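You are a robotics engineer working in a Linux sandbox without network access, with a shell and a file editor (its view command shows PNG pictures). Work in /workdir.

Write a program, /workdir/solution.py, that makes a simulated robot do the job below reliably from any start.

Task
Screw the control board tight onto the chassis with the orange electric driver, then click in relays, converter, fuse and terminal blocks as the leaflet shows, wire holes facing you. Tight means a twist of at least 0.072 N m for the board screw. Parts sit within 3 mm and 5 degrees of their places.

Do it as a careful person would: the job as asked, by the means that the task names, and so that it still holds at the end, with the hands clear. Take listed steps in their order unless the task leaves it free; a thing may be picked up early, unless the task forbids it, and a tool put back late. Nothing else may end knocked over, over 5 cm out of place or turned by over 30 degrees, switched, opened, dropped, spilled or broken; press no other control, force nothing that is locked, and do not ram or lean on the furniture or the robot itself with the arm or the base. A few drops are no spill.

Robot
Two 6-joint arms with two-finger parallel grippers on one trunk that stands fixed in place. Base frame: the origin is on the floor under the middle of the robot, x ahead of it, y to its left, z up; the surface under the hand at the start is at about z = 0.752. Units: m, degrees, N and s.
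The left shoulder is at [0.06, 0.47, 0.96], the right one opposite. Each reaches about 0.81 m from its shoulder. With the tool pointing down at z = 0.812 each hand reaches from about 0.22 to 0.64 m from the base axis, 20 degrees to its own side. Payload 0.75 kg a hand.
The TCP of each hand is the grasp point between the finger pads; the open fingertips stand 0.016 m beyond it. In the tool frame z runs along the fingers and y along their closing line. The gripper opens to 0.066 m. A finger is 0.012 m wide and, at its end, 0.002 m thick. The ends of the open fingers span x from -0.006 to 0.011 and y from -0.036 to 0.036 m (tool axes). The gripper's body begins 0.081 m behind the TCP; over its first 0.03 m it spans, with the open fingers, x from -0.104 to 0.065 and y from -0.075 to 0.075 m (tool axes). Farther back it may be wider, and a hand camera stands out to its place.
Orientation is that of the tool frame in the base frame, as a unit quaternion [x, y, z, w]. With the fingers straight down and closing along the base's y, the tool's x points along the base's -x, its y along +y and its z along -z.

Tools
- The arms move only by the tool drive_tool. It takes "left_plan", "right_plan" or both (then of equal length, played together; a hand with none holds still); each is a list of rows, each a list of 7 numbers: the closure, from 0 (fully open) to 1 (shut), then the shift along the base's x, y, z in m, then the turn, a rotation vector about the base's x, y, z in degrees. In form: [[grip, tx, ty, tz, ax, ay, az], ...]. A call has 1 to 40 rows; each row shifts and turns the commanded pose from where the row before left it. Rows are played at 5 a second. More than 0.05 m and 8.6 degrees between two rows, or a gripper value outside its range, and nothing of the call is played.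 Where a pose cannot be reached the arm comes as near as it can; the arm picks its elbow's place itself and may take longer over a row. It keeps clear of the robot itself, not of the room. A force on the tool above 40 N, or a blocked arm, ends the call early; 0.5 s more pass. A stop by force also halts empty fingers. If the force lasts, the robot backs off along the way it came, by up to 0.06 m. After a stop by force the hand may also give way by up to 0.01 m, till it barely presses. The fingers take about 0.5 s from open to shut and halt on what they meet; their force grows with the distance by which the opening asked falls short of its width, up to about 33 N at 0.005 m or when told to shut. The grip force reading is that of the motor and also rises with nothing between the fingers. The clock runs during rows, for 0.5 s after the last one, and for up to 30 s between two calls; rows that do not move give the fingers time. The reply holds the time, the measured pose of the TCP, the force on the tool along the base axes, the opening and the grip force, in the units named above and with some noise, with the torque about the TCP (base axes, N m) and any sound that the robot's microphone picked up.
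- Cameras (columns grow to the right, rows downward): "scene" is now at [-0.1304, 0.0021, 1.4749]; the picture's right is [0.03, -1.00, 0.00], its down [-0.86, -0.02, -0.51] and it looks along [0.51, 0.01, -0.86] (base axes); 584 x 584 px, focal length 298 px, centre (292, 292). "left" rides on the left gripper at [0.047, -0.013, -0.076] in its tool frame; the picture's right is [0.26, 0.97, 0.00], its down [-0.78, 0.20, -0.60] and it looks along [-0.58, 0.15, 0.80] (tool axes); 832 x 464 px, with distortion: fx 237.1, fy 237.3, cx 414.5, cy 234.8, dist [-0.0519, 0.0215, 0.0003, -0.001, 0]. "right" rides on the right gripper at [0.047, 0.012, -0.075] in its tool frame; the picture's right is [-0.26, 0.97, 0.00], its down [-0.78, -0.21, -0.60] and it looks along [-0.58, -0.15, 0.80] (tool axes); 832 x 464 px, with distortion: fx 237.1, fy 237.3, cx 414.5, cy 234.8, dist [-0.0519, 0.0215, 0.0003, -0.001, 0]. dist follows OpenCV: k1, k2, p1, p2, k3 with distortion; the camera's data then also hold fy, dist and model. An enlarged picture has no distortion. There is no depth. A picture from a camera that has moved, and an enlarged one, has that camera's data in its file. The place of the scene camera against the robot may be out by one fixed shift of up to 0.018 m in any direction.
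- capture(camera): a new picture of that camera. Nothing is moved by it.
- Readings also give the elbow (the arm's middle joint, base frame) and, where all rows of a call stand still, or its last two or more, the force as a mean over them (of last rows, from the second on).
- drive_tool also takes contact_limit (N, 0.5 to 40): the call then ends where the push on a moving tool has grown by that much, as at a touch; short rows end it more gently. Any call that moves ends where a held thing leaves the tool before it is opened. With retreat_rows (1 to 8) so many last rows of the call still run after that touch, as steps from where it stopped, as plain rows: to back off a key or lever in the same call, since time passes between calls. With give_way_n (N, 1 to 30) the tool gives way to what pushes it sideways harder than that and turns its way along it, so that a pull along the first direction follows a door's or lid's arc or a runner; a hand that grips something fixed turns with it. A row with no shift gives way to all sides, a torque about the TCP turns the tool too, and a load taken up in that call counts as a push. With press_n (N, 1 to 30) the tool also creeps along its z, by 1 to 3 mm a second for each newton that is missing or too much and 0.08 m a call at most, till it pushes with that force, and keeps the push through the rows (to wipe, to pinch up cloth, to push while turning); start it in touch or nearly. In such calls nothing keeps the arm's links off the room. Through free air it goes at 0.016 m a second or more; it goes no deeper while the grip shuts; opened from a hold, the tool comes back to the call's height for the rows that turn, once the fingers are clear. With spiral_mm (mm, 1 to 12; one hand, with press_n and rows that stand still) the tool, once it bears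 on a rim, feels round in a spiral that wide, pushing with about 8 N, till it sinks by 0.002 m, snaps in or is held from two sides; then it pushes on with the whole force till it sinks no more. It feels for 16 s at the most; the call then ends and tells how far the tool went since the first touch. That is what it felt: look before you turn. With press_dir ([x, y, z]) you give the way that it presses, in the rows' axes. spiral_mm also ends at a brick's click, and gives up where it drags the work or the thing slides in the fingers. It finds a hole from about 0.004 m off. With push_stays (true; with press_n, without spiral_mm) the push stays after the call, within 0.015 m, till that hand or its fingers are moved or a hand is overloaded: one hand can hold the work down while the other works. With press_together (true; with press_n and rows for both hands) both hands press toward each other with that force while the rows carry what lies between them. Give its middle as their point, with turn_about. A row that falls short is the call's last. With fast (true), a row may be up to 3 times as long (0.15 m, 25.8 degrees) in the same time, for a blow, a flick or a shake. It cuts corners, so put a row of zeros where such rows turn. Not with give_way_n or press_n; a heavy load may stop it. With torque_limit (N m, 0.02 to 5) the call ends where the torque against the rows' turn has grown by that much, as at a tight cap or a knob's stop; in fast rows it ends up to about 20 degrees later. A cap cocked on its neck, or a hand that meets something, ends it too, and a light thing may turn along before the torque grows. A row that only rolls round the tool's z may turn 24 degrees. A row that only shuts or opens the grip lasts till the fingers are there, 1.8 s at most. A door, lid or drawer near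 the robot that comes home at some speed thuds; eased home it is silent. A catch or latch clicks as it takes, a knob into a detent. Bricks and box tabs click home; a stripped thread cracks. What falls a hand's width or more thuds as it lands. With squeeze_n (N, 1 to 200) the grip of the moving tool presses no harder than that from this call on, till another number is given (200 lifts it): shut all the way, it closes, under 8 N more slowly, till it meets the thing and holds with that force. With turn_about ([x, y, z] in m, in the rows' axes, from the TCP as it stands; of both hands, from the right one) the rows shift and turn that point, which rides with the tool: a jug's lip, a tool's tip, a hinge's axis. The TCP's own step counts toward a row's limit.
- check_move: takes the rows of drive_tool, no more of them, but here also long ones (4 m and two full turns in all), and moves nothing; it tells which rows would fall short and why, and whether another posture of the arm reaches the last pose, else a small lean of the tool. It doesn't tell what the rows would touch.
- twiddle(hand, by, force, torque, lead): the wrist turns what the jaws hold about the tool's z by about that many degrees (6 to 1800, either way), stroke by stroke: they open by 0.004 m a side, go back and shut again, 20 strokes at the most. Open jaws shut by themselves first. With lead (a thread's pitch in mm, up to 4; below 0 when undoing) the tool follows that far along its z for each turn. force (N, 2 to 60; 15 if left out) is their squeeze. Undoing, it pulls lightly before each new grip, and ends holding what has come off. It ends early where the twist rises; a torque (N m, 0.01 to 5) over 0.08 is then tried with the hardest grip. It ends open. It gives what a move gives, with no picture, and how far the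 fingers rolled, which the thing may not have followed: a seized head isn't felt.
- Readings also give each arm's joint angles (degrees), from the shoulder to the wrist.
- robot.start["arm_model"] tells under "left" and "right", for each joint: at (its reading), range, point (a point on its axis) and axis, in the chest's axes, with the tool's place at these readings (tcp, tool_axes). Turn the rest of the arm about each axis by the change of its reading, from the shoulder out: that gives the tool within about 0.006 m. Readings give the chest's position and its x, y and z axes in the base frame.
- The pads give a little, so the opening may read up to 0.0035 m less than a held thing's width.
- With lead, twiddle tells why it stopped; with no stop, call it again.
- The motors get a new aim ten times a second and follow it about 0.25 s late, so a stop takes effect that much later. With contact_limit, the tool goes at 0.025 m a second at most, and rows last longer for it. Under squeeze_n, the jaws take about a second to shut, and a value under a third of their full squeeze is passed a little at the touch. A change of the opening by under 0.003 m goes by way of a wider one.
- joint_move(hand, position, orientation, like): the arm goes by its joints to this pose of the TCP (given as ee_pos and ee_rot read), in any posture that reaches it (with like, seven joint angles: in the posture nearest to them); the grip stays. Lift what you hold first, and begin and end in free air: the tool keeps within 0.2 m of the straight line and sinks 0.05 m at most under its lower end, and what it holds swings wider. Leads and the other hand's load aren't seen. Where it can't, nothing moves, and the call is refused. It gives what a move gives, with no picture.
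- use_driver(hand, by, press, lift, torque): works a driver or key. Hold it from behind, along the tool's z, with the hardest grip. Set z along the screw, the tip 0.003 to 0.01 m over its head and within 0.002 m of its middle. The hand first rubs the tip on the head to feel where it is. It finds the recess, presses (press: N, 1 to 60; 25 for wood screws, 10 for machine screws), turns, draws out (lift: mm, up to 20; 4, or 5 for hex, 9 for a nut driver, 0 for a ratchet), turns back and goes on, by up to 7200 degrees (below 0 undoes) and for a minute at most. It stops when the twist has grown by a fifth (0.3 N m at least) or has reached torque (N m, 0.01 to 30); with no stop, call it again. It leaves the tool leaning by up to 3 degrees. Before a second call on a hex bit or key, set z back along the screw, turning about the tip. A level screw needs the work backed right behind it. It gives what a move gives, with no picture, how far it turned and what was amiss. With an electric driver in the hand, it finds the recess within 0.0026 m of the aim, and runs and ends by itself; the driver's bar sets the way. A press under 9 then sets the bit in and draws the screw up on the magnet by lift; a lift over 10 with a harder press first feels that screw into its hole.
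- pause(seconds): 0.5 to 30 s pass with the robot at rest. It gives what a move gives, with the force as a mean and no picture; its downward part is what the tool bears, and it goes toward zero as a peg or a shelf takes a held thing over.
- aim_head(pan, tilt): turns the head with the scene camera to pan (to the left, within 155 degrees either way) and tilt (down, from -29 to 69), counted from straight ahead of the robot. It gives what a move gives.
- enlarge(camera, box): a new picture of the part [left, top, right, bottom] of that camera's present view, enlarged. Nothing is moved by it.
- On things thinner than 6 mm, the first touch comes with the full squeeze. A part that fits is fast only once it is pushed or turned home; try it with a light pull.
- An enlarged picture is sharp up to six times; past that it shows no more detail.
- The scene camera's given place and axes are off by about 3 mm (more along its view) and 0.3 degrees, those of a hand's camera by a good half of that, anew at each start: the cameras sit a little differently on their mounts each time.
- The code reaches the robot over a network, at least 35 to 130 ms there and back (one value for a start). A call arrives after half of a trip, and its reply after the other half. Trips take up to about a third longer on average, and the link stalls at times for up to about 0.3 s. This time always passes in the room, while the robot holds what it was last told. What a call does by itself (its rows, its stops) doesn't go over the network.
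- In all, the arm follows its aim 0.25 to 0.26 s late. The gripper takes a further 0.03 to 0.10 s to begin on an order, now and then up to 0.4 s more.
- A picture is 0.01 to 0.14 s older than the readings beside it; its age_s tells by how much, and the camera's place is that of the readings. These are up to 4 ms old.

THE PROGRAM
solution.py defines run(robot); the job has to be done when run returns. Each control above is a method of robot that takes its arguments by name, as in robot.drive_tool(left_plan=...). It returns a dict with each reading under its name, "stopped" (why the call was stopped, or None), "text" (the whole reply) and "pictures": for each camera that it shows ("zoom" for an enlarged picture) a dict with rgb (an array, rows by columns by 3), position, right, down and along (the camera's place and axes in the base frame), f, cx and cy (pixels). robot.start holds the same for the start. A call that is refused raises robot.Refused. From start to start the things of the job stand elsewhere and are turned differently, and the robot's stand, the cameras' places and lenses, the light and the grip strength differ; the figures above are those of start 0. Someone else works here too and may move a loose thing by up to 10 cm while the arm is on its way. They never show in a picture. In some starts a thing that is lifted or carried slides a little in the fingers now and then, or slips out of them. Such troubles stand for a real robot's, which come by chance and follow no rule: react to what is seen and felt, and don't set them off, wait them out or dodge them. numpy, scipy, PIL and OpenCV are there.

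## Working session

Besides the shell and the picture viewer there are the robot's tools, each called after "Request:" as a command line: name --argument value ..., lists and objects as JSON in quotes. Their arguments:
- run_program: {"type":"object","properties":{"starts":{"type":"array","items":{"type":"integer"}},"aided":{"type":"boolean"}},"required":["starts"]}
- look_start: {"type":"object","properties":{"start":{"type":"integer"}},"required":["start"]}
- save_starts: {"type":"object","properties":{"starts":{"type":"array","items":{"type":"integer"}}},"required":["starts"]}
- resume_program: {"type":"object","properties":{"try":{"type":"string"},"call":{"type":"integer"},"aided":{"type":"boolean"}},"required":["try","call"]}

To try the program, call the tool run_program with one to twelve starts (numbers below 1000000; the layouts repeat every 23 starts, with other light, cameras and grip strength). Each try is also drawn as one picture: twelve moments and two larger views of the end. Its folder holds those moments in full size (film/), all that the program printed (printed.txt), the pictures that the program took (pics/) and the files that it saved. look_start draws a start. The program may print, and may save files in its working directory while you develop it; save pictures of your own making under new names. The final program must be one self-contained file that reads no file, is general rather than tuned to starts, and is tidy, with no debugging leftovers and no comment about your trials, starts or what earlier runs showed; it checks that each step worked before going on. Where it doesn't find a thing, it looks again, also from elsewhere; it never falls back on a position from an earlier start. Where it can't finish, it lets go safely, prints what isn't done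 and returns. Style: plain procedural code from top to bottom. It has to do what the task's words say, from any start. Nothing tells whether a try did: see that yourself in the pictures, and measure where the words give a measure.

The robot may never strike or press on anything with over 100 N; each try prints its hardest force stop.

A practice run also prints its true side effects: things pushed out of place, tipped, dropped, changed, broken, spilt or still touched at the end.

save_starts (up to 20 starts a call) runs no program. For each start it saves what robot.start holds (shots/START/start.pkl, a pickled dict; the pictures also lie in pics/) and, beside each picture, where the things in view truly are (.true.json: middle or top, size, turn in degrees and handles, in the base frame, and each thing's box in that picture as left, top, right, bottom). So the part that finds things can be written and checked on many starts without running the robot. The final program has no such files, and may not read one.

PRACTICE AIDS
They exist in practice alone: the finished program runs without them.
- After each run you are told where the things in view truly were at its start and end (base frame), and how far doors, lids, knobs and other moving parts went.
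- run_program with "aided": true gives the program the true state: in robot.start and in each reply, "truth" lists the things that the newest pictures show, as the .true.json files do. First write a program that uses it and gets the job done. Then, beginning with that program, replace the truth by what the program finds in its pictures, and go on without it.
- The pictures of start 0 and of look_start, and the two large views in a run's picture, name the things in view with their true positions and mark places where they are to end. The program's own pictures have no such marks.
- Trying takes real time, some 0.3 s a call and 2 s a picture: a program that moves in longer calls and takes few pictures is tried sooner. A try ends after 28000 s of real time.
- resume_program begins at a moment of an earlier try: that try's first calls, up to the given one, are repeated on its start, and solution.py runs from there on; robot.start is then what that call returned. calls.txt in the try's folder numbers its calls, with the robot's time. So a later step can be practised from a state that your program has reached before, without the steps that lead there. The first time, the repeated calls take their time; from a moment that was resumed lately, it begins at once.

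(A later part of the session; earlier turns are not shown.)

View /workdir/view/a.jpg

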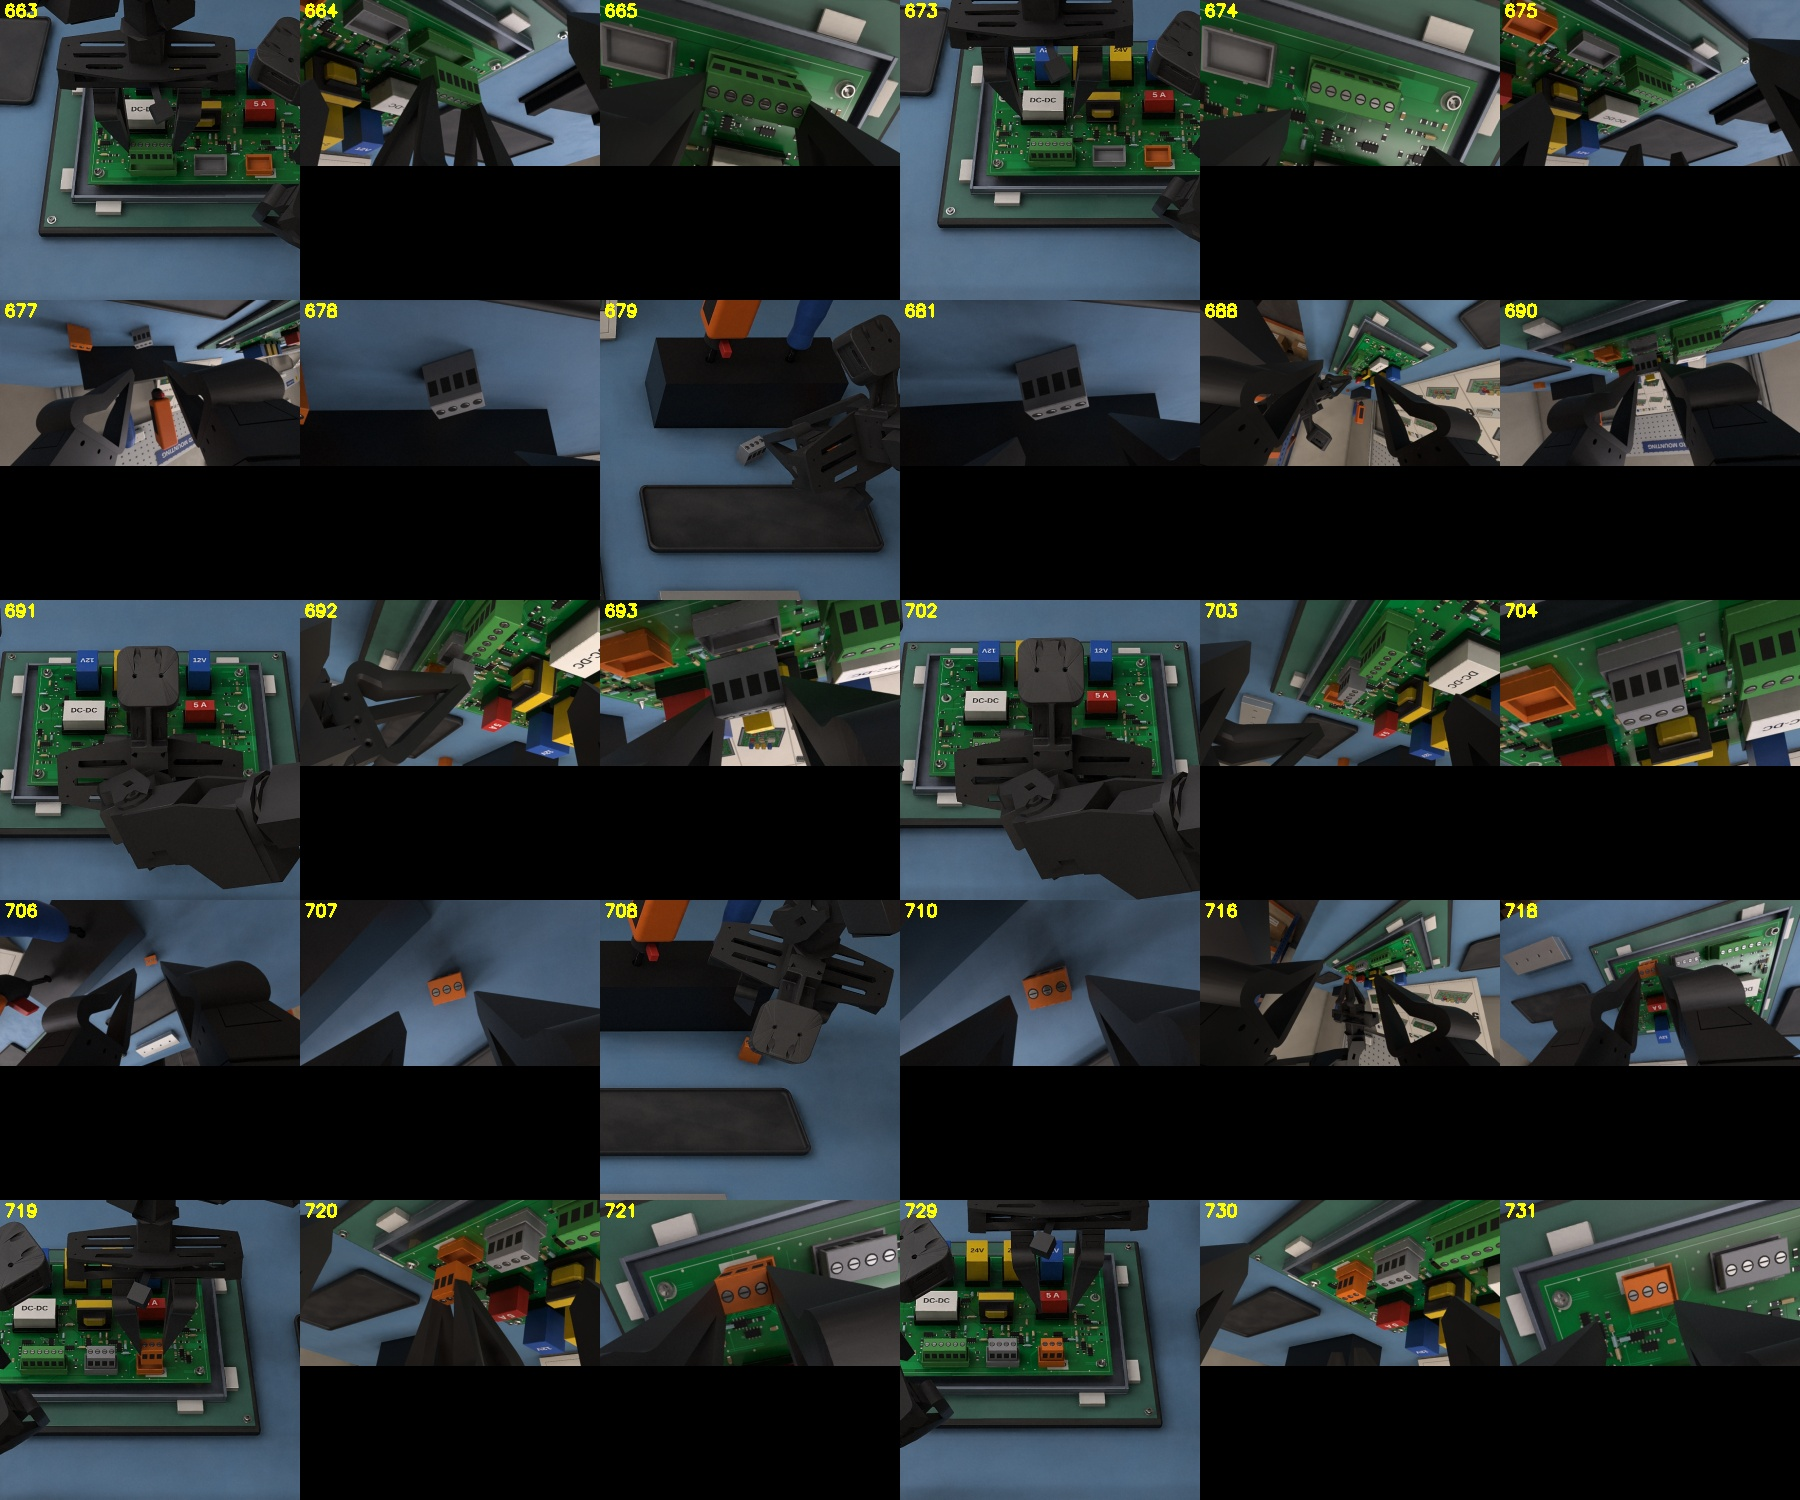

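```bash
cd /workdir && sed -n 1,135p src/j_steps.py; cat src/d_models.py
```

```text
# ------------------------------------------------------------------ the steps of the job

def near_pictures(job, point, reach):
    """Pictures of the place round a point, from the head and from each hand that is near it."""
    room = around(point, reach)
    near = [arm for arm in job["arms"] if norm(hand_frame(arm)[:3, 3] - point) < 0.3]
    return pinned(job, [scene_picture(job, room)] + [hand_picture(job, arm, room, 900) for arm in near], point)


def hole_is_empty(job, hole):
    """Whether any camera shows a screw hole dark, with its white ring all round it."""
    frame = on_board(job, *hole, 0)
    circles = carry(frame, [circle_edges(0 * Z, radius, "white", 36)[:, AT] for radius in mm(4, 1.6)])
    for picture in near_pictures(job, frame[:3, 3], 0.022):
        pixels = project(picture, circles)
        ring, middle = tone(sample(picture["rgb"], pixels))[..., 0]
        note("ring", np.ptp(ring), ring.min() - middle.max(), np.all(sample(picture["free"], pixels) > 250))  # DEV
        sketch(job, picture, MODELS["screw"], shifted(frame, -Z * 0.011))  # DEV
        if np.ptp(ring) < 0.35 and ring.min() > middle.max() + 0.35:
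            return True
    return False


def see_seated(job, thing, seat, sigma):
    """Look at a thing that the hand has just left; returns how far it lies from its seat, as a twist."""
    model, blockers = thing["model"], blockers_for(job, [thing])
    point = carry(seat, model["middle"])
    pictures = near_pictures(job, point, model["radius"] + 0.008)
    if thing["kind"] in PARTS:
        pictures = close_views(pictures, model, point)
    found = search(pictures, model, seat, sigma, blockers, point, 2)
    note("seated", thing["kind"], found["hits"], found["share"], twist_between(seat, found["frame"], point) / spread(1, 1))  # DEV
    for picture in pictures: sketch(job, picture, model, found["frame"], blockers)  # DEV
    if found["share"] < 0.33:
        lose(job, thing, point)
        raise Trouble("the " + thing["kind"] + " isn't where the hand left it")
    thing["frame"] = found["frame"]
    return twist_between(seat, found["frame"], point)


def on_board(job, x, y, z):
    """A frame on the board as it sits, or will sit, on the chassis."""
    board = things_of(job, "board")[0]
    frame = board["frame"] if board["seat"] else things_of(job, "chassis")[0]["frame"] @ pose(mm(0, 0, 19.8))
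    return frame @ pose(mm(x, y, z))


def all_round(frame, step):
    return [frame @ upright(0 * Z, yaw) for yaw in range(0, 360, step)]


def seats_at(job, kind, place):
    """The frames that a screw or part may have at a place on the board when the hand lets go of it."""
    if kind == "screw":
        return all_round(on_board(job, *place, -7), 30)
    return all_round(on_board(job, *place, SOCKET_FLOOR), 360 if "terminal" in kind else 180)


def board_solids(job):
    return placed(MODELS["board"]["solids"], on_board(job, 0, 0, 0))


def put_aside(job, thing):
    """Move a small thing to a place from which it can go to the board later."""
    kind, ways = thing["kind"], ways_to_take(job, thing)
    places = SCREW_HOLES[2:] if kind == "screw" else [(x, y) for other, x, y in SOCKETS if other == kind]
    if ways and take(job, ways[0]):
        note("plan", kind, middle_of(thing), "early cost", ways[0]["cost"], "pitch", 180 - lean_of(ways[0]["grip"]), "skew", skew_of(kind, ways[0]["grip"]))  # DEV
        plan = plan_with_stop(job, room_for(job, thing, board_solids(job)), [way_in_hand(ways[0]["arm"])],
                              [seat for place in places for seat in seats_at(job, kind, place)])
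        if plan is None:
            raise Trouble("there is no room for the " + kind)
        put_down(job, plan["arm"], [plan["stop"]])


def least_cost(job, thing, extra=(), without=()):
    """How hard a thing is to take with these solids added to the bench and these things gone from it."""
    ways = ways_to_take(dict(job, things=standing(job, without)), thing, extra)
    return ways[0]["cost"] if ways else OUT_OF_REACH


def small_things(job):
    """The loose screws and parts, in the order in which they are needed."""
    return [thing for kind in ("screw", *PARTS) for thing in loose_things(job, kind)]


def in_the_way(job, thing):
    """The small things of which each alone keeps the hands from this one."""
    near = [other for other in small_things(job) if 0 < norm(middle_of(other) - middle_of(thing)) < 0.14]
    hemmed_in = least_cost(job, thing) >= OUT_OF_REACH
    return [other for other in near if hemmed_in and least_cost(job, thing, without=[other]) < OUT_OF_REACH]


def fetch_out(job):
    """Put aside those screws and parts that the board would cut off from the hands, and what is in their way."""
    parts = [box for kind, x, y in SOCKETS for box in placed(MODELS[kind]["solids"], seats_at(job, kind, (x, y))[0])]
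    for kind in HANDLED:
        look_about(job, kind, len(things_of(job, kind)))
        for thing in loose_things(job, kind):
            if thing["model"]["small"] and least_cost(job, thing) > 6:
                inspect(job, thing)
    for _ in range(8):
        small, to_move = small_things(job), []
        for i, thing in enumerate(small):
            earlier = [other for other in small[:i] if other["kind"].split()[-1] != thing["kind"].split()[-1]]
            later = least_cost(job, thing, board_solids(job) + ([] if thing["kind"] == "screw" else parts), earlier)
            now = least_cost(job, thing) if later > 4 else later
            if now < later - 1:
                to_move.append(thing)
            elif later >= OUT_OF_REACH:
                to_move += in_the_way(job, thing)
        if not to_move:
            return
        put_aside(job, to_move[0])


def seat_board(job):
    seat = on_board(job, 0, 0, 0)
    arm = fetch(job, "board", [seat])
    seat, watcher = bring_over(job, arm, [seat], 0.008)
    for _ in range(5):
        settle(job, arm, hand_for(arm, seat, 0.012), MM)
        push(job, arm, hand_for(arm, seat), 2, 2)
        if norm(twist_between(seat, measure_load(job, arm, watcher)) / spread(2, 1.2)) < 1:
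            break
        glide(job, arm, hand_for(arm, seat, 0.016), learn=False)
        measure_load(job, arm, watcher)
    else:
        raise Trouble("the board doesn't go over its pins")
    board = let_go(job, arm)
    if norm(see_seated(job, board, seat, spread(1.5, 1)) / spread(1.6, 1)) > 1:
        raise Trouble("the board doesn't lie flat on its posts")
    board["seat"] = "chassis"


# ------------------------------------------------------------------ what the things look like (sizes in mm)

# Colour under even light, and how much its brightness counts beside its hue.
COLOURS = {"mat": ((95, 130, 168), 0.2), "board": ((28, 130, 58), 0.15), "white": ((230, 228, 226), 0.7),
           "black": ((24, 24, 25), 0.5), "teal": ((72, 117, 108), 0.3), "steel": ((118, 125, 142), 0.3),
           "yellow": ((210, 170, 32), 0.1), "green": ((62, 125, 52), 0.2), "grey": ((112, 114, 120), 0.3),
           "orange": ((190, 85, 26), 0.1), "blue": ((32, 68, 150), 0.2), "red": ((160, 28, 32), 0.1),
           "tray": ((48, 47, 50), 0.4), "pale": ((190, 190, 190), 0.25), "paper": ((212, 209, 205), 0.2),
           "metal": ((150, 150, 152), POLISHED)}
MAT = 0.74
DECK_FRONT, DECK_TOP = 0.195, 0.828     # the plate that carries the arms

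# Colour, size and socket height of the parts as they sit on the board: x away from the robot, y to its left.
PARTS = {"blue relay": ("blue", (28, 21, 35), 10), "yellow relay": ("yellow", (28, 21, 35), 10),
         "converter": ("pale", (25, 40, 18), 8), "fuse": ("red", (12, 28, 26), 11),
         "green terminal block": ("green", (14, 40, 22), 9), "grey terminal block": ("grey", (14, 26, 22), 9),
         "orange terminal block": ("orange", (14, 20, 22), 9)}
# The leaflet's plan, in its order.
SOCKETS = [("blue relay", 48.3, 56.3), ("yellow relay", 48.3, 19), ("yellow relay", 48.3, -19),
           ("blue relay", 48.3, -56.3), ("converter", -1.8, 58.1), ("fuse", -1.8, -55.3),
           ("green terminal block", -57, 48), ("grey terminal block", -57, -6), ("orange terminal block", -57, -52.2)]
SOCKET_FLOOR = 2.7
SCREW_HOLES = [(63, 100), (-63, 100), (63, -100), (-63, -100)]
PINS = [(18, -100), (18, 100)]
WEIGHTS = {"board": 2.0, "driver": 2.5}
HANDLED = ("board", "driver", "screw", *PARTS)


def mm(*numbers):
    return np.array(numbers, float) * MM


def new_model(edges, solids, colour, middle, size, rests):
    """middle and size tell where the colour is; rests are the ways that it can lie: (turn, height of the middle
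    over the ground, degrees round the vertical after which it looks the same)."""
    edges = np.vstack(edges)
    return {"edges": edges, "solids": solids, "colour": colour, "middle": mm(*middle), "size": size * MM,
            "small": size < 50, "radius": norm(edges[:, AT] - mm(*middle)).max(), "rests": rests}


def board_model():
    edges, solids = [rectangle_edges(0 * Z, mm(150, 220), "board", 40)], [solid(mm(0, 0, -1.6), mm(150, 220, 1.6))]
    for x, y in SCREW_HOLES + PINS:
        edges += [circle_edges(mm(x, y, 0.1), 5.1 * MM, "white", 32),
                  circle_edges(mm(x, y, 0.1), 3 * MM, "white", 24, -1)]
    for kind, x, y in SOCKETS:
        colour, size, height = PARTS[kind]
        size = mm(size[0] + 4.6, size[1] + 4.6, height)
        edges.append(box_edges(mm(x, y, 0), size, colour if "terminal" in kind else "black", (8, 8, 2)))
        solids.append(solid(mm(x, y, 0), size))
    edges.append(rectangle_edges(mm(-2, 0, 28), mm(9.3, 34.4), "yellow", 6))
    solids += [solid(mm(-2, 0, 0), mm(13, 34.4, 28)), solid(mm(-2, 0, 0), mm(27, 24, 22))]
    return new_model(edges, solids, "board", (0, 0, 0), 185, [(np.eye(3), 21.6, 360)])


def chassis_model():
    edges = [box_edges(mm(0, 0, -12), mm(228, 307, 12), "black", (30, 30, 0)),
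             rectangle_edges(0 * Z, mm(220.6, 300.4), "teal", 30),
             box_edges(0 * Z, mm(170, 250, 11.8), "steel", (30, 30, 0))]
    solids = [solid(mm(0, 0, -12), mm(228, 307, 12))]
    for a in (1, -1):
        solids += [solid(mm(a * 83.8, 0, 0), mm(2.4, 250, 11.8)), solid(mm(0, a * 123.8, 0), mm(170, 2.4, 11.8))]
        for b in (1, -1):
            for foot, size in ((mm(a * 91.9, b * 90, 0), mm(11.3, 23.4, 6.6)),
                               (mm(a * 60, b * 131.8, 0), mm(23.4, 11.3, 6.6))):
                edges.append(box_edges(foot, size, "white", (4, 4, 0)))
                solids.append(solid(foot, size))
            solids.append(solid(mm(a * 102, b * 142, 0), mm(8, 8, 2)))
    edges += [circle_edges(mm(x, y, 18.5), 2.16 * MM, "black", 12) for x, y in SCREW_HOLES]
    solids += [solid(mm(x, y, 0), mm(9, 9, 18.3)) for x, y in SCREW_HOLES]
    solids += [solid(mm(x, y, 0), mm(6, 6, 27)) for x, y in PINS]
    return new_model(edges, solids, "steel", (0, 0, 0), 220, [(np.eye(3), 12, 180)])


def box_model(colour, size, topples=False):
    x, y, z = size
    rests = [(np.eye(3), z / 2, 180)] + topples * [(turn(Y, 90), x / 2, 180), (turn(X, 90), y / 2, 180)]
    return new_model([box_edges(0 * Z, mm(*size), colour, 10 if topples else 24, topples)], [solid(0 * Z, mm(*size))],
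                     colour, (0, 0, z / 2), norm(size) * 0.7, rests)


def holder_model():
    """The driver stands in the hole at +y, a hand screwdriver in the other one."""
    model = box_model("black", (70, 190, 70))
    model["solids"].append(solid(mm(0, -43, 0), mm(36, 36, 198)))
    return model


def tray_model(x, y):
    solids = [solid(0 * Z, mm(x, y, 4))]
    for side in (-1, 1):
        solids += [solid(mm(side * (x - 5) / 2, 0, 0), mm(5, y, 8)), solid(mm(0, side * (y - 5) / 2, 0), mm(x, 5, 8))]
    rim = box_edges(mm(0, 0, 4.3), mm(x, y, 4.7), "black", (16, 30, 0))
    return new_model([rim], solids, "tray", (0, 0, 4), (x + y) / 2, [(np.eye(3), 4, 180)])


def rest_model():
    """A plate with two rails, on which the board waits."""
    solids = [solid(0 * Z, mm(121, 161, 3))] + [solid(mm(0, y, 0), mm(118, 12, 20)) for y in (-66, 66)]
    return new_model([box_edges(0 * Z, mm(121, 161, 3), "black", (24, 24, 0))], solids, "black", (0, 0, 3), 140,
                     [(np.eye(3), 3, 180)])


def leaflet_model():
    """A sheet that leans back from its lower edge."""
    up = turn(Y, 30) @ Z
    edges = [rectangle_edges(up * 0.1485 + Z * 0.006, mm(297, 420), "white", 40, axes=(up, Y, np.cross(up, Y)))]
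    solids = [(pose(up * 0.1485 + mm(6, 0, 2), turn(Y, 30)), mm(6, 212, 152)), solid(mm(150, 0, 0), mm(80, 424, 190))]
    return new_model(edges, solids, "paper", (74, 0, 135), 380, [(np.eye(3), 135, 360)])


def screw_model():
    """The tip is the origin."""
    profile = [(0, 0), (2.1, 0), (2.45, 0.5), (2.45, 16), (4.5, 16), (4.5, 18.5), (3.2, 20), (0, 20)]
    solids = [solid(0 * Z, mm(3.4, 3.4, 16)), solid(mm(0, 0, 16), mm(6.4, 6.4, 3))]
    edges = turned_edges(profile, "metal", 30, sides=32)
    edges[norm(edges[:, :2]) < 3 * MM, LIGHT] = THREADED
    return new_model([edges], solids, "metal", (0, 0, 12), 15, [(np.eye(3), 12, 1), (turn(Y, 82), 4, 360)])


def driver_model():
    """The tip of the bit is the origin."""
    handle = [(0, 112), (0.1, 112), (3, 112.8), (5.2, 115), (6, 118), (6, 214), (5.2, 217), (3, 219.2), (0.1, 220),
              (0, 220)]
    bit = [(0, 0), (0.6, 0), (3, 6), (3, 22), (3.5, 22), (3.5, 84)]
    solids = [solid(0 * Z, mm(1, 1, 86)), solid(mm(0, 0, 86), mm(24, 24, 26)),
              solid(mm(-5, 0, 98.0), mm(51.1, 7.7, 8.3)), solid(mm(0, 0, 114), mm(38, 38, 104))]
    edges = [turned_edges(handle, "orange", 36, 15 * MM), turned_edges(bit, "metal", 60),
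             box_edges(mm(-22.0, 0, 98.0), mm(17.1, 7.7, 8.3), "red", 4),
             *(rectangle_edges(way * 21.1 * MM + Z * 0.158, mm(27, 64.5), "black", 10, axes=(X, Z, way))
               for way in (Y, -Y))]
    return new_model(edges, solids, "orange", (0, 0, 166), 75,
                     [(np.eye(3), 172, 360)] + [(turn(axis, 90), 21, 360) for axis in (X, -X, Y, -Y)])


def finger_outline(opening, back):
    """The four long edges of both fingers, at these distances from the tips: [finger, edge, distance, xyz]."""
    tips = np.array([[-1.4, -0.1, 15.7], [8.2, -0.1, 15.7], [-1.4, 2.8, 15.7], [8.2, 2.8, 15.7]]) * MM
    slopes = np.array([[-0.348, 0.095, -1], [0.28, 0.095, -1], [-0.3, 0.403, -1], [0.213, 0.403, -1]])
    finger = tips[:, None] + slopes[:, None] * np.asarray(back)[:, None] + Y * opening / 2
    return np.array([finger, finger * [1, -1, 1]])


def finger_model(opening):
    edges = []
    for finger in finger_outline(opening, mm(0, 32)):
        edges += [line_edge(*finger[0], X, -Z, -Z, "black", 16), line_edge(*finger[3], -X, -Z, -Z, "black", 16),
                  line_edge(finger[0, 0] + X * MM, finger[1, 0] - X * MM, -Z, -Z, -Z, "black", 6)]
    return {"edges": np.vstack(edges)}


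# In the order in which they are looked for.
MODELS = {"chassis": chassis_model(), "holder": holder_model(), "driver": driver_model(), "leaflet": leaflet_model(),
          "board": board_model(), "board rest": rest_model(),
          "terminal tray": tray_model(80.5, 230), "relay tray": tray_model(126, 260),
          "screw plate": box_model("grey", (40, 130, 12)),
          **{kind: box_model(*PARTS[kind][:2], True) for kind in PARTS}, "screw": screw_model()}
```

```bash
cd /workdir && ls; ls view | head -50; ls shots | head -40; cat shots/0/pics/*scene*.true.json 2>/dev/null | head -c 3500
```

```text
build.sh
d.sh
dev
final.sh
o.sh
pics
rp.py
runs
shots
sk.py
solution.py
src
start0
view
a.jpg
a.png
all0.png
all1.png
b.jpg
b.png
find_010_start1.jpg
find_010_start11.jpg
find_010_start12.jpg
find_010_start17.jpg
find_010_start2.jpg
find_010_start23.jpg
find_010_start44.jpg
find_010_start6.jpg
find_025_start46.jpg
find_025_start49.jpg
find_025_start52.jpg
find_025_start55.jpg
find_026_start47.jpg
find_026_start50.jpg
find_026_start51.jpg
find_026_start52.jpg
find_026_start53.jpg
find_026_start54.jpg
find_026_start57.jpg
find_026_start61.jpg
find_028_start63.jpg
find_028_start70.jpg
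find_028_start71.jpg
find_028_start74.jpg
screws_010_start1.jpg
screws_010_start12.jpg
t.jpg
0
1
10
11
12
13
14
15
16
17
18
19
2
20
21
22
3
4
5
6
7
8
9
{"time_s": 0.0, "things": [{"name": "control board", "centre": [0.374, 0.239, 0.775], "size": [0.22, 0.15, 0.03], "yaw": -86.0, "tilt": 0, "foot_top_z": [0.76, 0.79], "box": [176, 244, 256, 289]}, {"name": "board screw", "centre": [0.487, -0.31, 0.75], "size": [0.009, 0.009, 0.02], "yaw": 18.0, "tilt": 0, "foot_top_z": [0.74, 0.76]}, {"name": "board screw", "centre": [0.313, -0.168, 0.75], "size": [0.009, 0.009, 0.02], "yaw": 0.0, "tilt": 0, "foot_top_z": [0.74, 0.76]}, {"name": "board screw", "centre": [0.329, -0.235, 0.75], "size": [0.009, 0.009, 0.02], "yaw": 98.0, "tilt": 0, "foot_top_z": [0.74, 0.76]}, {"name": "board screw", "centre": [0.499, -0.431, 0.75], "size": [0.009, 0.009, 0.02], "yaw": 150.0, "tilt": 0, "foot_top_z": [0.74, 0.76]}, {"name": "blue relay", "centre": [0.425, 0.432, 0.757], "size": [0.021, 0.028, 0.035], "yaw": 49.0, "tilt": 0, "foot_top_z": [0.74, 0.775], "box": [149, 243, 165, 259]}, {"name": "yellow relay", "centre": [0.588, 0.327, 0.761], "size": [0.021, 0.028, 0.035], "yaw": -63.0, "tilt": 0, "foot_top_z": [0.744, 0.779], "box": [196, 205, 207, 219]}, {"name": "yellow relay", "centre": [0.499, 0.501, 0.757], "size": [0.021, 0.028, 0.035], "yaw": -95.0, "tilt": 0, "foot_top_z": [0.74, 0.775], "box": [135, 225, 149, 239]}, {"name": "blue relay", "centre": [0.273, -0.005, 0.757], "size": [0.021, 0.028, 0.035], "yaw": 63.0, "tilt": 0, "foot_top_z": [0.74, 0.775], "box": [295, 290, 307, 307]}, {"name": "white converter", "centre": [0.594, 0.108, 0.749], "size": [0.04, 0.025, 0.018], "yaw": 131.0, "tilt": 0, "foot_top_z": [0.74, 0.758], "box": [261, 208, 275, 221]}, {"name": "red fuse carrier", "centre":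 [0.702, 0.248, 0.753], "size": [0.028, 0.012, 0.026], "yaw": -32.0, "tilt": 0, "foot_top_z": [0.74, 0.766], "box": [227, 185, 235, 196]}, {"name": "grey terminal block", "centre": [0.561, -0.081, 0.751], "size": [0.026, 0.014, 0.022], "yaw": -171.0, "tilt": 0, "foot_top_z": [0.74, 0.762], "box": [323, 217, 329, 227]}, {"name": "green terminal block", "centre": [0.376, -0.221, 0.751], "size": [0.04, 0.014, 0.022], "yaw": 4.0, "tilt": 0, "foot_top_z": [0.74, 0.762], "box": [371, 263, 380, 278]}, {"name": "orange terminal block", "centre": [0.589, -0.192, 0.751], "size": [0.02, 0.014, 0.022], "yaw": -65.0, "tilt": 0, "foot_top_z": [0.74, 0.762], "box": [355, 213, 364, 222]}, {"name": "control chassis", "centre": [0.43, -0.05, 0.765], "size": [0.25, 0.17, 0.027], "yaw": -90.0, "tilt": 0, "foot_top_z": [0.752, 0.779], "box": [273, 230, 361, 279]}, {"name": "electric cross screwdriver", "centre": [0.574, -0.338, 0.899], "size": [0.042, 0.042, 0.134], "yaw": -90.0, "tilt": 0, "foot_top_z": [0.832, 0.966], "box": [409, 159, 439, 204]}]}
```

```bash
cd /workdir && ls runs | head -30; ls runs/001_start0/pics runs/002_start0/pics 2>/dev/null | head -80; ls dev; ls pics | head
```

```text
003_start0
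004_start0
005_start0
005_start4
006_start0
006_start18
007_start0
007_start18
008_start0
009_start0
010_start1
010_start11
010_start12
010_start17
010_start2
010_start23
010_start44
010_start6
011_start0
011_start3
012_start0
013_start0
014_start0
015_start0
016_start0
017_start0
018_start0
019_start0
019_start17
019_start2
all.py
ba.py
ba2.py
base.py
blk.py
cfg.json
chk.py
e1.py
e10.py
e11.py
e12.py
e13.py
e14.py
e15.py
e16.py
e17.py
e2.py
e3.py
e4.py
e5.py
e6.py
e7.py
e8.py
e9.py
endscrews.py
env.py
errm.py
fing.py
fits.pkl
fits2.pkl
full.py
good_034.py
hooks.py
hooks0.py
kin.py
mbar.py
mdrv.py
merits.sh
mock.py
models0.py
mont.py
plot.py
rec.py
rel.py
scr.py
scr0.pkl
scr2.py
scset.pkl
scset.py
sub.py
t1.py
t2.py
tfind.py
tload.py
tr.py
tscrew.py
tsurvey.py
util.py
why.py
x.py
```

```bash
cd /workdir && ls runs/003_start0 runs/003_start0/pics runs/004_start0/pics runs/005_start0/pics | head -120 | tr '\n' ' '; grep -l -i leaflet dev/*.py; ls view | tail -30 | tr '\n' ' '; ls runs/034_start133/pics | head -40 | tr '\n' ' '
```

```text
runs/003_start0: calls.txt film film.png pics printed.txt solution.py  runs/003_start0/pics: 000_left.json 000_left.png 000_right.json 000_right.png 000_scene.json 000_scene.png 003_scene.json 003_scene.png 004_zoom.json 004_zoom.png 005_zoom.json 005_zoom.png 006_zoom.json 006_zoom.png 007_zoom.json 007_zoom.png 008_zoom.json 008_zoom.png 009_zoom.json 009_zoom.png 010_zoom.json 010_zoom.png  runs/004_start0/pics: 000_left.json 000_left.png 000_right.json 000_right.png 000_scene.json 000_scene.png 005_scene.json 005_scene.png 006_zoom.json 006_zoom.png 008_zoom.json 008_zoom.png 012_zoom.json 012_zoom.png 015_zoom.json 015_zoom.png 018_zoom.json 018_zoom.png 020_zoom.json 020_zoom.png 023_zoom.json 023_zoom.png  runs/005_start0/pics: 000_left.json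 000_left.png 000_right.json 000_right.png 000_scene.json 000_scene.png dev/e7.py
dev/good_034.py
dev/mock.py
all1.png b.jpg b.png find_010_start1.jpg find_010_start11.jpg find_010_start12.jpg find_010_start17.jpg find_010_start2.jpg find_010_start23.jpg find_010_start44.jpg find_010_start6.jpg find_025_start46.jpg find_025_start49.jpg find_025_start52.jpg find_025_start55.jpg find_026_start47.jpg find_026_start50.jpg find_026_start51.jpg find_026_start52.jpg find_026_start53.jpg find_026_start54.jpg find_026_start57.jpg find_026_start61.jpg find_028_start63.jpg find_028_start70.jpg find_028_start71.jpg find_028_start74.jpg screws_010_start1.jpg screws_010_start12.jpg t.jpg 000_left.json 000_left.png 000_right.json 000_right.png 000_scene.json 000_scene.png 008_scene.json 008_scene.png 009_scene.json 009_scene.png 010_zoom.json 010_zoom.png 011_zoom.json 011_zoom.png 012_zoom.json 012_zoom.png 013_zoom.json 013_zoom.png 014_zoom.json 014_zoom.png 015_zoom.json 015_zoom.png 016_zoom.json 016_zoom.png 017_zoom.json 017_zoom.png 020_zoom.json 020_zoom.png 021_zoom.json 021_zoom.png 022_zoom.json 022_zoom.png 024_zoom.json 024_zoom.png 027_zoom.json 027_zoom.png 029_zoom.json 029_zoom.png 033_zoom.json 033_zoom.png 
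```

```bash
cd /workdir && cat runs/003_start0/solution.py | head -40; python3 - <<'EOF'
import cv2,glob,numpy as np
fs=sorted(glob.glob('runs/003_start0/pics/*zoom.png'))+sorted(glob.glob('runs/004_start0/pics/*zoom.png'))
tiles=[]
for f in fs:
    im=cv2.imread(f); s=360/max(im.shape[:2]); im=cv2.resize(im,None,fx=s,fy=s,interpolation=cv2.INTER_AREA)
    t=np.zeros((360,360,3),np.uint8); t[:im.shape[0],:im.shape[1]]=im
    cv2.putText(t,f[5:8]+' '+f.split('/')[-1][:3],(4,16),0,0.55,(0,255,255),2); tiles.append(t)
while len(tiles)%5: tiles.append(np.zeros((360,360,3),np.uint8))
cv2.imwrite('view/a.jpg',np.vstack([np.hstack(tiles[i:i+5]) for i in range(0,len(tiles),5)]))
EOF
```

```text
import numpy as np, cv2, pickle, time
def proj(p,P):
    d=np.array(P)-p['position']
    z=d@p['along']
    return np.array([p['cx']+p['f']*(d@p['right'])/z,p['cy']+p['f']*(d@p['down'])/z])
def run(robot):
    print([m for m in dir(robot) if not m.startswith('_')])
    r=robot.drive_tool(left_plan=[[0,-0.005,0.045,0.01,0,0,0]]*10,right_plan=[[0,-0.005,-0.049,0.008,0,0,0]]*10)
    print(r['text']); print(r.keys(), r['pictures'].keys())
    r=robot.aim_head(pan=0,tilt=50)
    print(r['text']); print(r['pictures'].keys())
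    r=robot.capture(camera='scene')
    print(r['text']); print(r.get('truth'))
    p=r['pictures']['scene']
    for P,h in [([0.76,-0.03,0.87],90),([0.374,0.239,0.77],55),([0.43,-0.05,0.77],60),([0.574,-0.36,0.85],50),([0.35,-0.3,0.75],50),([0.6,0.2,0.75],50),([0.57,-0.14,0.75],40)]:
        u,v=proj(p,P)
        r=robot.enlarge(camera='scene',box=[int(u-h),int(v-h),int(u+h),int(v+h)])
        print(r['text'], {k:(v if k!='rgb' else v.shape) for k,v in r['pictures']['zoom'].items()})
```

View /workdir/view/a.jpg

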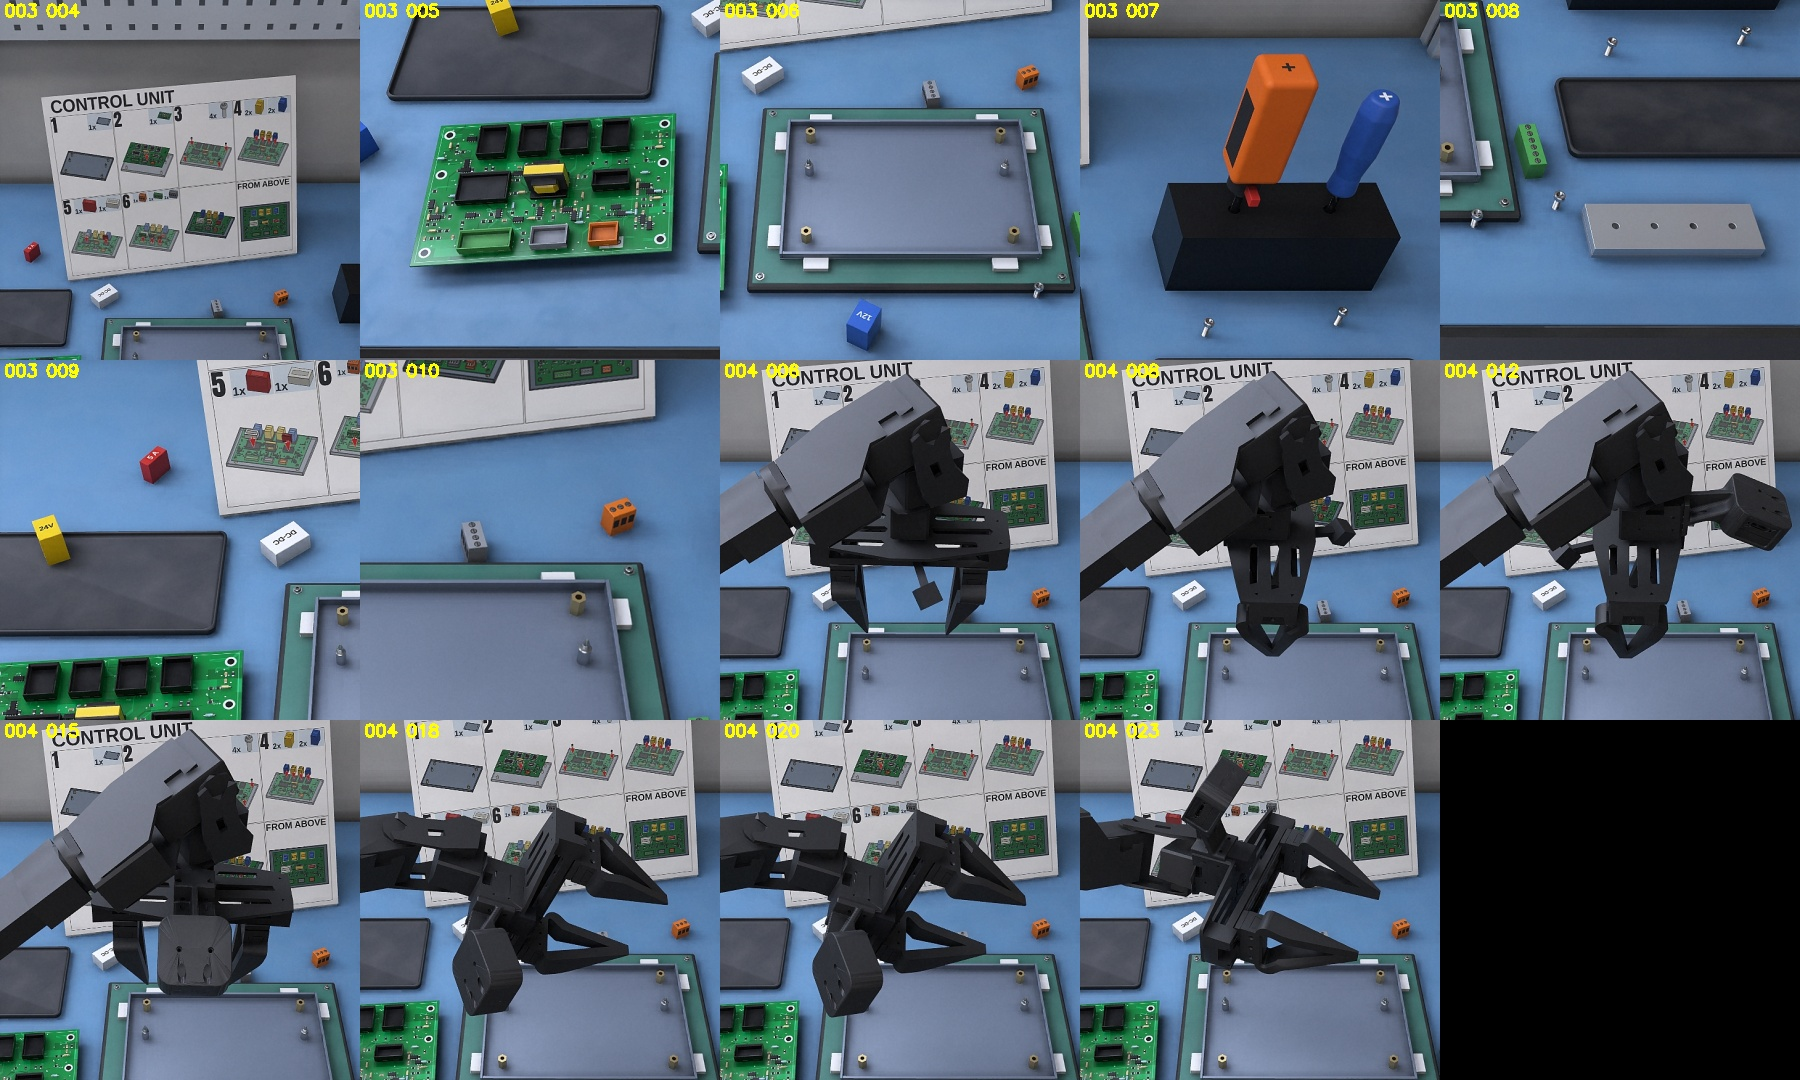

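```bash
cd /workdir && cat dev/e7.py | head -30; python3 - <<'EOF'
import cv2,glob,numpy as np
fs=sorted(glob.glob('runs/034_start133/pics/01[0-7]_zoom.png'))+sorted(glob.glob('runs/034_start133/pics/02[0-9]_zoom.png'))[:7]
tiles=[]
for f in fs:
    im=cv2.imread(f); print(im.shape); s=360/max(im.shape[:2]); im=cv2.resize(im,None,fx=s,fy=s,interpolation=cv2.INTER_AREA)
    t=np.zeros((360,360,3),np.uint8); t[:im.shape[0],:im.shape[1]]=im
    cv2.putText(t,f[5:8]+' '+f.split('/')[-1][:3],(4,16),0,0.55,(0,255,255),2); tiles.append(t)
while len(tiles)%5: tiles.append(np.zeros((360,360,3),np.uint8))
cv2.imwrite('view/a.jpg',np.vstack([np.hstack(tiles[i:i+5]) for i in range(0,len(tiles),5)]))
EOF
```

```text
def run(robot):
    robot=begin(robot);job=new_job(robot);L,R=job['arms']
    for a in job['arms']: park(job,a)
    robot.aim_head(pan=0,tilt=50)
    shot=robot.capture(camera='scene')['pictures']['scene'];job['gains']=mat_gains(shot['rgb']);job['scene']=as_picture(shot,given_frame(shot),job['gains'])
    c=np.array(truth(robot,'chassis')['centre']);c[2]=0.752
    pics=[scene_picture(job,around(c+Y*d,0.14)) for d in (-0.06,0.06)]
    r=search(pics,MODELS['chassis'],pose(c),spread(6,0.4));note(r['hits'],r['share'],twist_between(pose(c),r['frame'])/spread(1,1))
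    fix=pose(c)@inverse(r['frame']);job['scene']['frame']=fix@job['scene']['frame']
    t=truth(robot,'control board');b=np.array(t['centre']);b[2]=0.7616
    pic=scene_picture(job,around(b,0.14));r=search([pic],MODELS['board'],upright(b,t['yaw']+90),spread(2,1));note(r['hits'],r['share'],r['frame'][:3,3]*1000,lean_of(r['frame']))
    sketch(job,pic,MODELS['board'],r['frame'])
    d=np.array(truth(robot,'electric')['centre'])
    job['things']=[{'kind':'bench','frame':np.eye(4),'model':{'solids':[solid(0*Z,(3,3,0.74))]}},{'kind':'chassis','frame':pose(c),'model':MODELS['chassis']},{'kind':'board','frame':r['frame'],'model':MODELS['board']},
       {'kind':'holder','frame':pose(d*[1,1,0]+Z*.74),'model':{'solids':[solid(mm(0,-43,0),mm(70,190,85)),solid(mm(0,-86,0),mm(34,34,200))]}},
       {'kind':'driver','frame':pose(d*[1,1,0]+Z*.74),'model':{'solids':[solid(mm(0,0,85),mm(44,44,142))]}},
       {'kind':'leaflet','frame':pose(c+[0.34,0.04,0]),'model':{'solids':[solid(0*Z,(0.19,0.44,0.26))]}}]
    names={'blue relay':'blue relay','yellow relay':'yellow relay','white converter':'converter','red fuse carrier':'fuse'}
    for t in robot.start['truth']:
        k=names.get(t['name'],t['name'])
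        if k in PARTS:
            f=upright([*t['centre'][:2],t['foot_top_z'][0]],t['yaw']+90);pic=scene_picture(job,around(f[:3,3],0.05))
            r=search([pic],MODELS[k],f,spread((2,2,0.01),(0.01,0.01,3)));note(k,r['hits'],r['share'],twist_between(f,r['frame'])/spread(1,1))
            job['things'].append({'kind':k,'frame':r['frame'],'model':MODELS[k]})
    for a in (L,R):
        P=[]
        for slope,spin,reach in ((60,0,0.26),(45,45,0.22),(45,-45,0.22),(75,0,0.2)):
            q=viewpoint(job,a,c+Y*0.03*a['side'],reach,[slope,slope-15],[spin]);note(q)
            if q is None: continue
(584, 584, 3)
(584, 584, 3)
(584, 584, 3)
(584, 584, 3)
(584, 584, 3)
(584, 584, 3)
(584, 584, 3)
(584, 584, 3)
(461, 832, 3)
(461, 832, 3)
(461, 832, 3)
(461, 832, 3)
(461, 832, 3)
(461, 832, 3)
```

View /workdir/view/a.jpg

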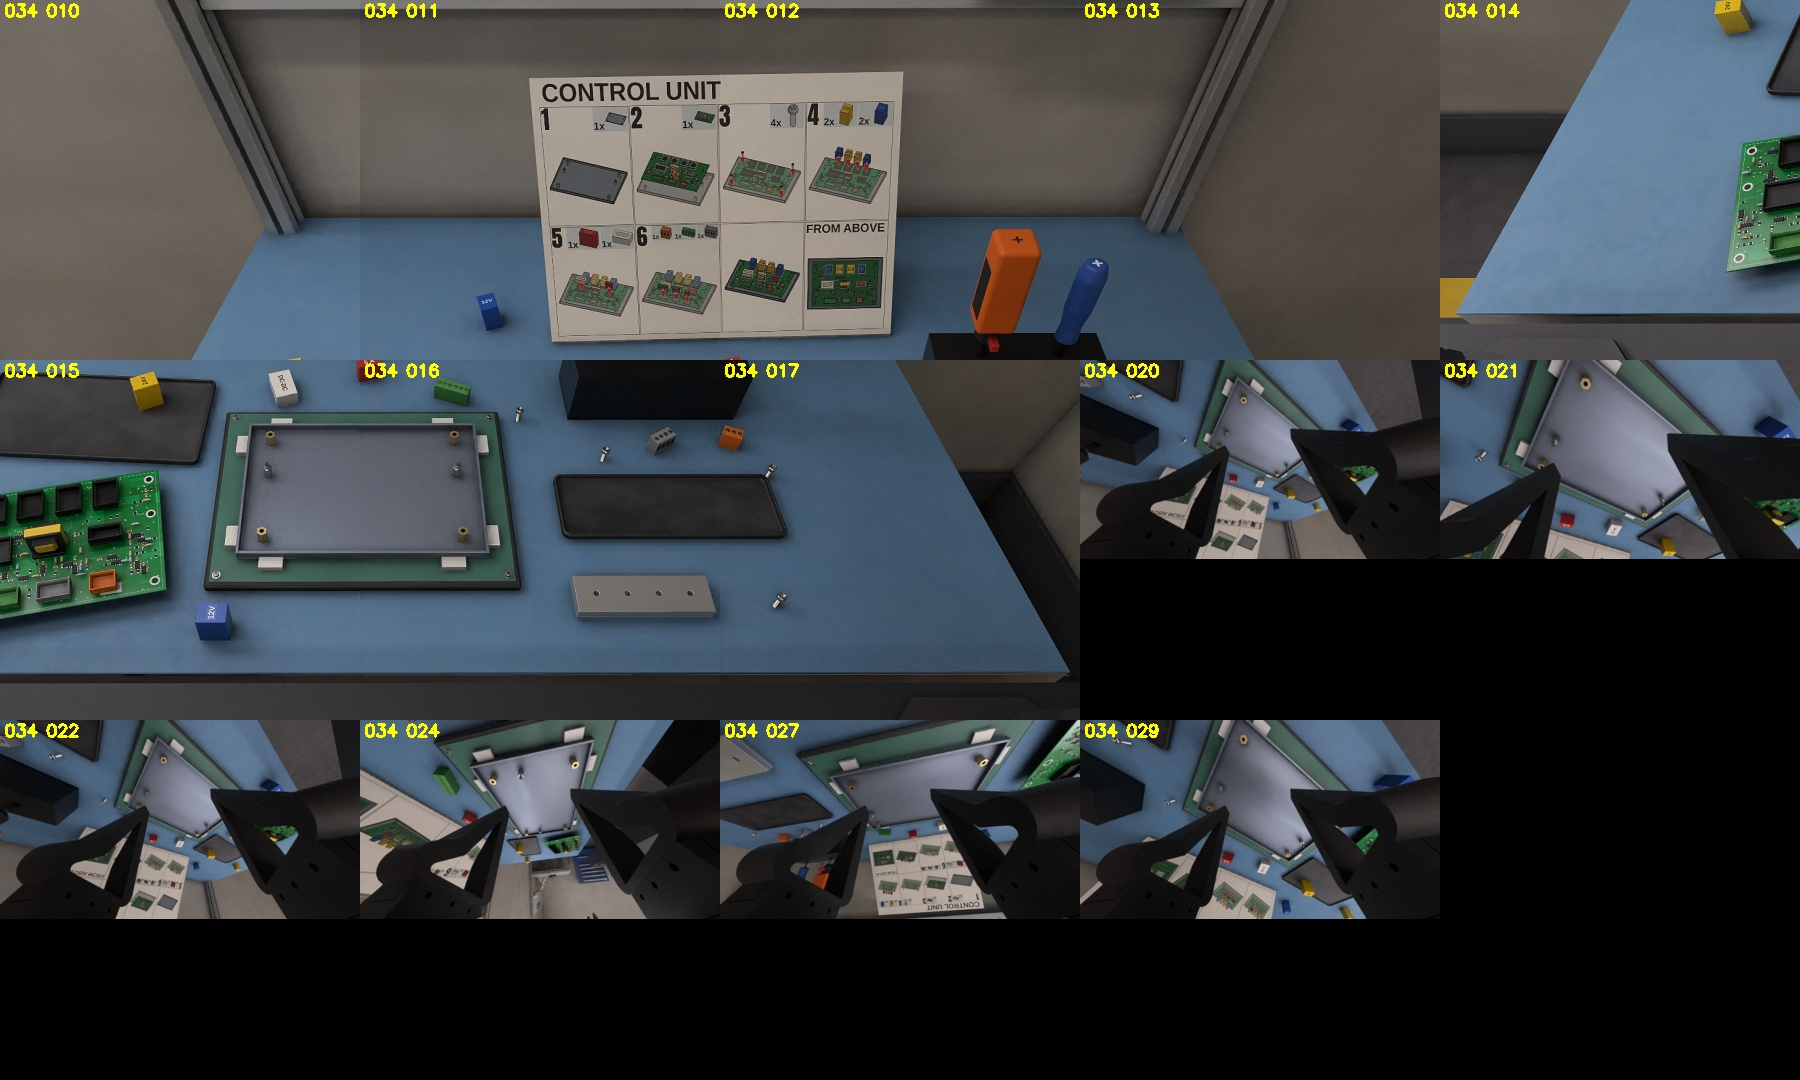

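```bash
cd /workdir && python3 - <<'EOF'
import cv2,glob,numpy as np,os
tiles=[]
ref=None
for s in range(117,140):
    d=[r for r in sorted(glob.glob(f'runs/03[24]_start{s}'))]
    if not d: print('none',s); continue
    fs=sorted(glob.glob(d[-1]+'/pics/0*_zoom.png'))[:4]
    im=np.hstack([cv2.imread(f) for f in fs])
    if ref is None:
        r=np.hstack([cv2.imread(f) for f in sorted(glob.glob('runs/034_start133/pics/0*_zoom.png'))[:4]])
        k=584/360; ref=r[int(250*k):int(315*k),int(802*k):int(888*k)]
    m=cv2.matchTemplate(cv2.GaussianBlur(im,(0,0),3),cv2.GaussianBlur(ref,(0,0),3),cv2.TM_CCOEFF_NORMED); y,x=np.unravel_index(m.argmax(),m.shape)
    c=im[max(y-10,0):y+ref.shape[0]+10,x-10:x+ref.shape[1]+10]
    c=cv2.resize(c,(320,250),interpolation=cv2.INTER_CUBIC); cv2.putText(c,str(s%23),(4,16),0,0.55,(0,0,255),2); tiles.append(c)
while len(tiles)%6: tiles.append(np.zeros((250,320,3),np.uint8))
cv2.imwrite('view/a.jpg',np.vstack([np.hstack(tiles[i:i+6]) for i in range(0,len(tiles),6)]))
EOF
```

```text
(no output)
```

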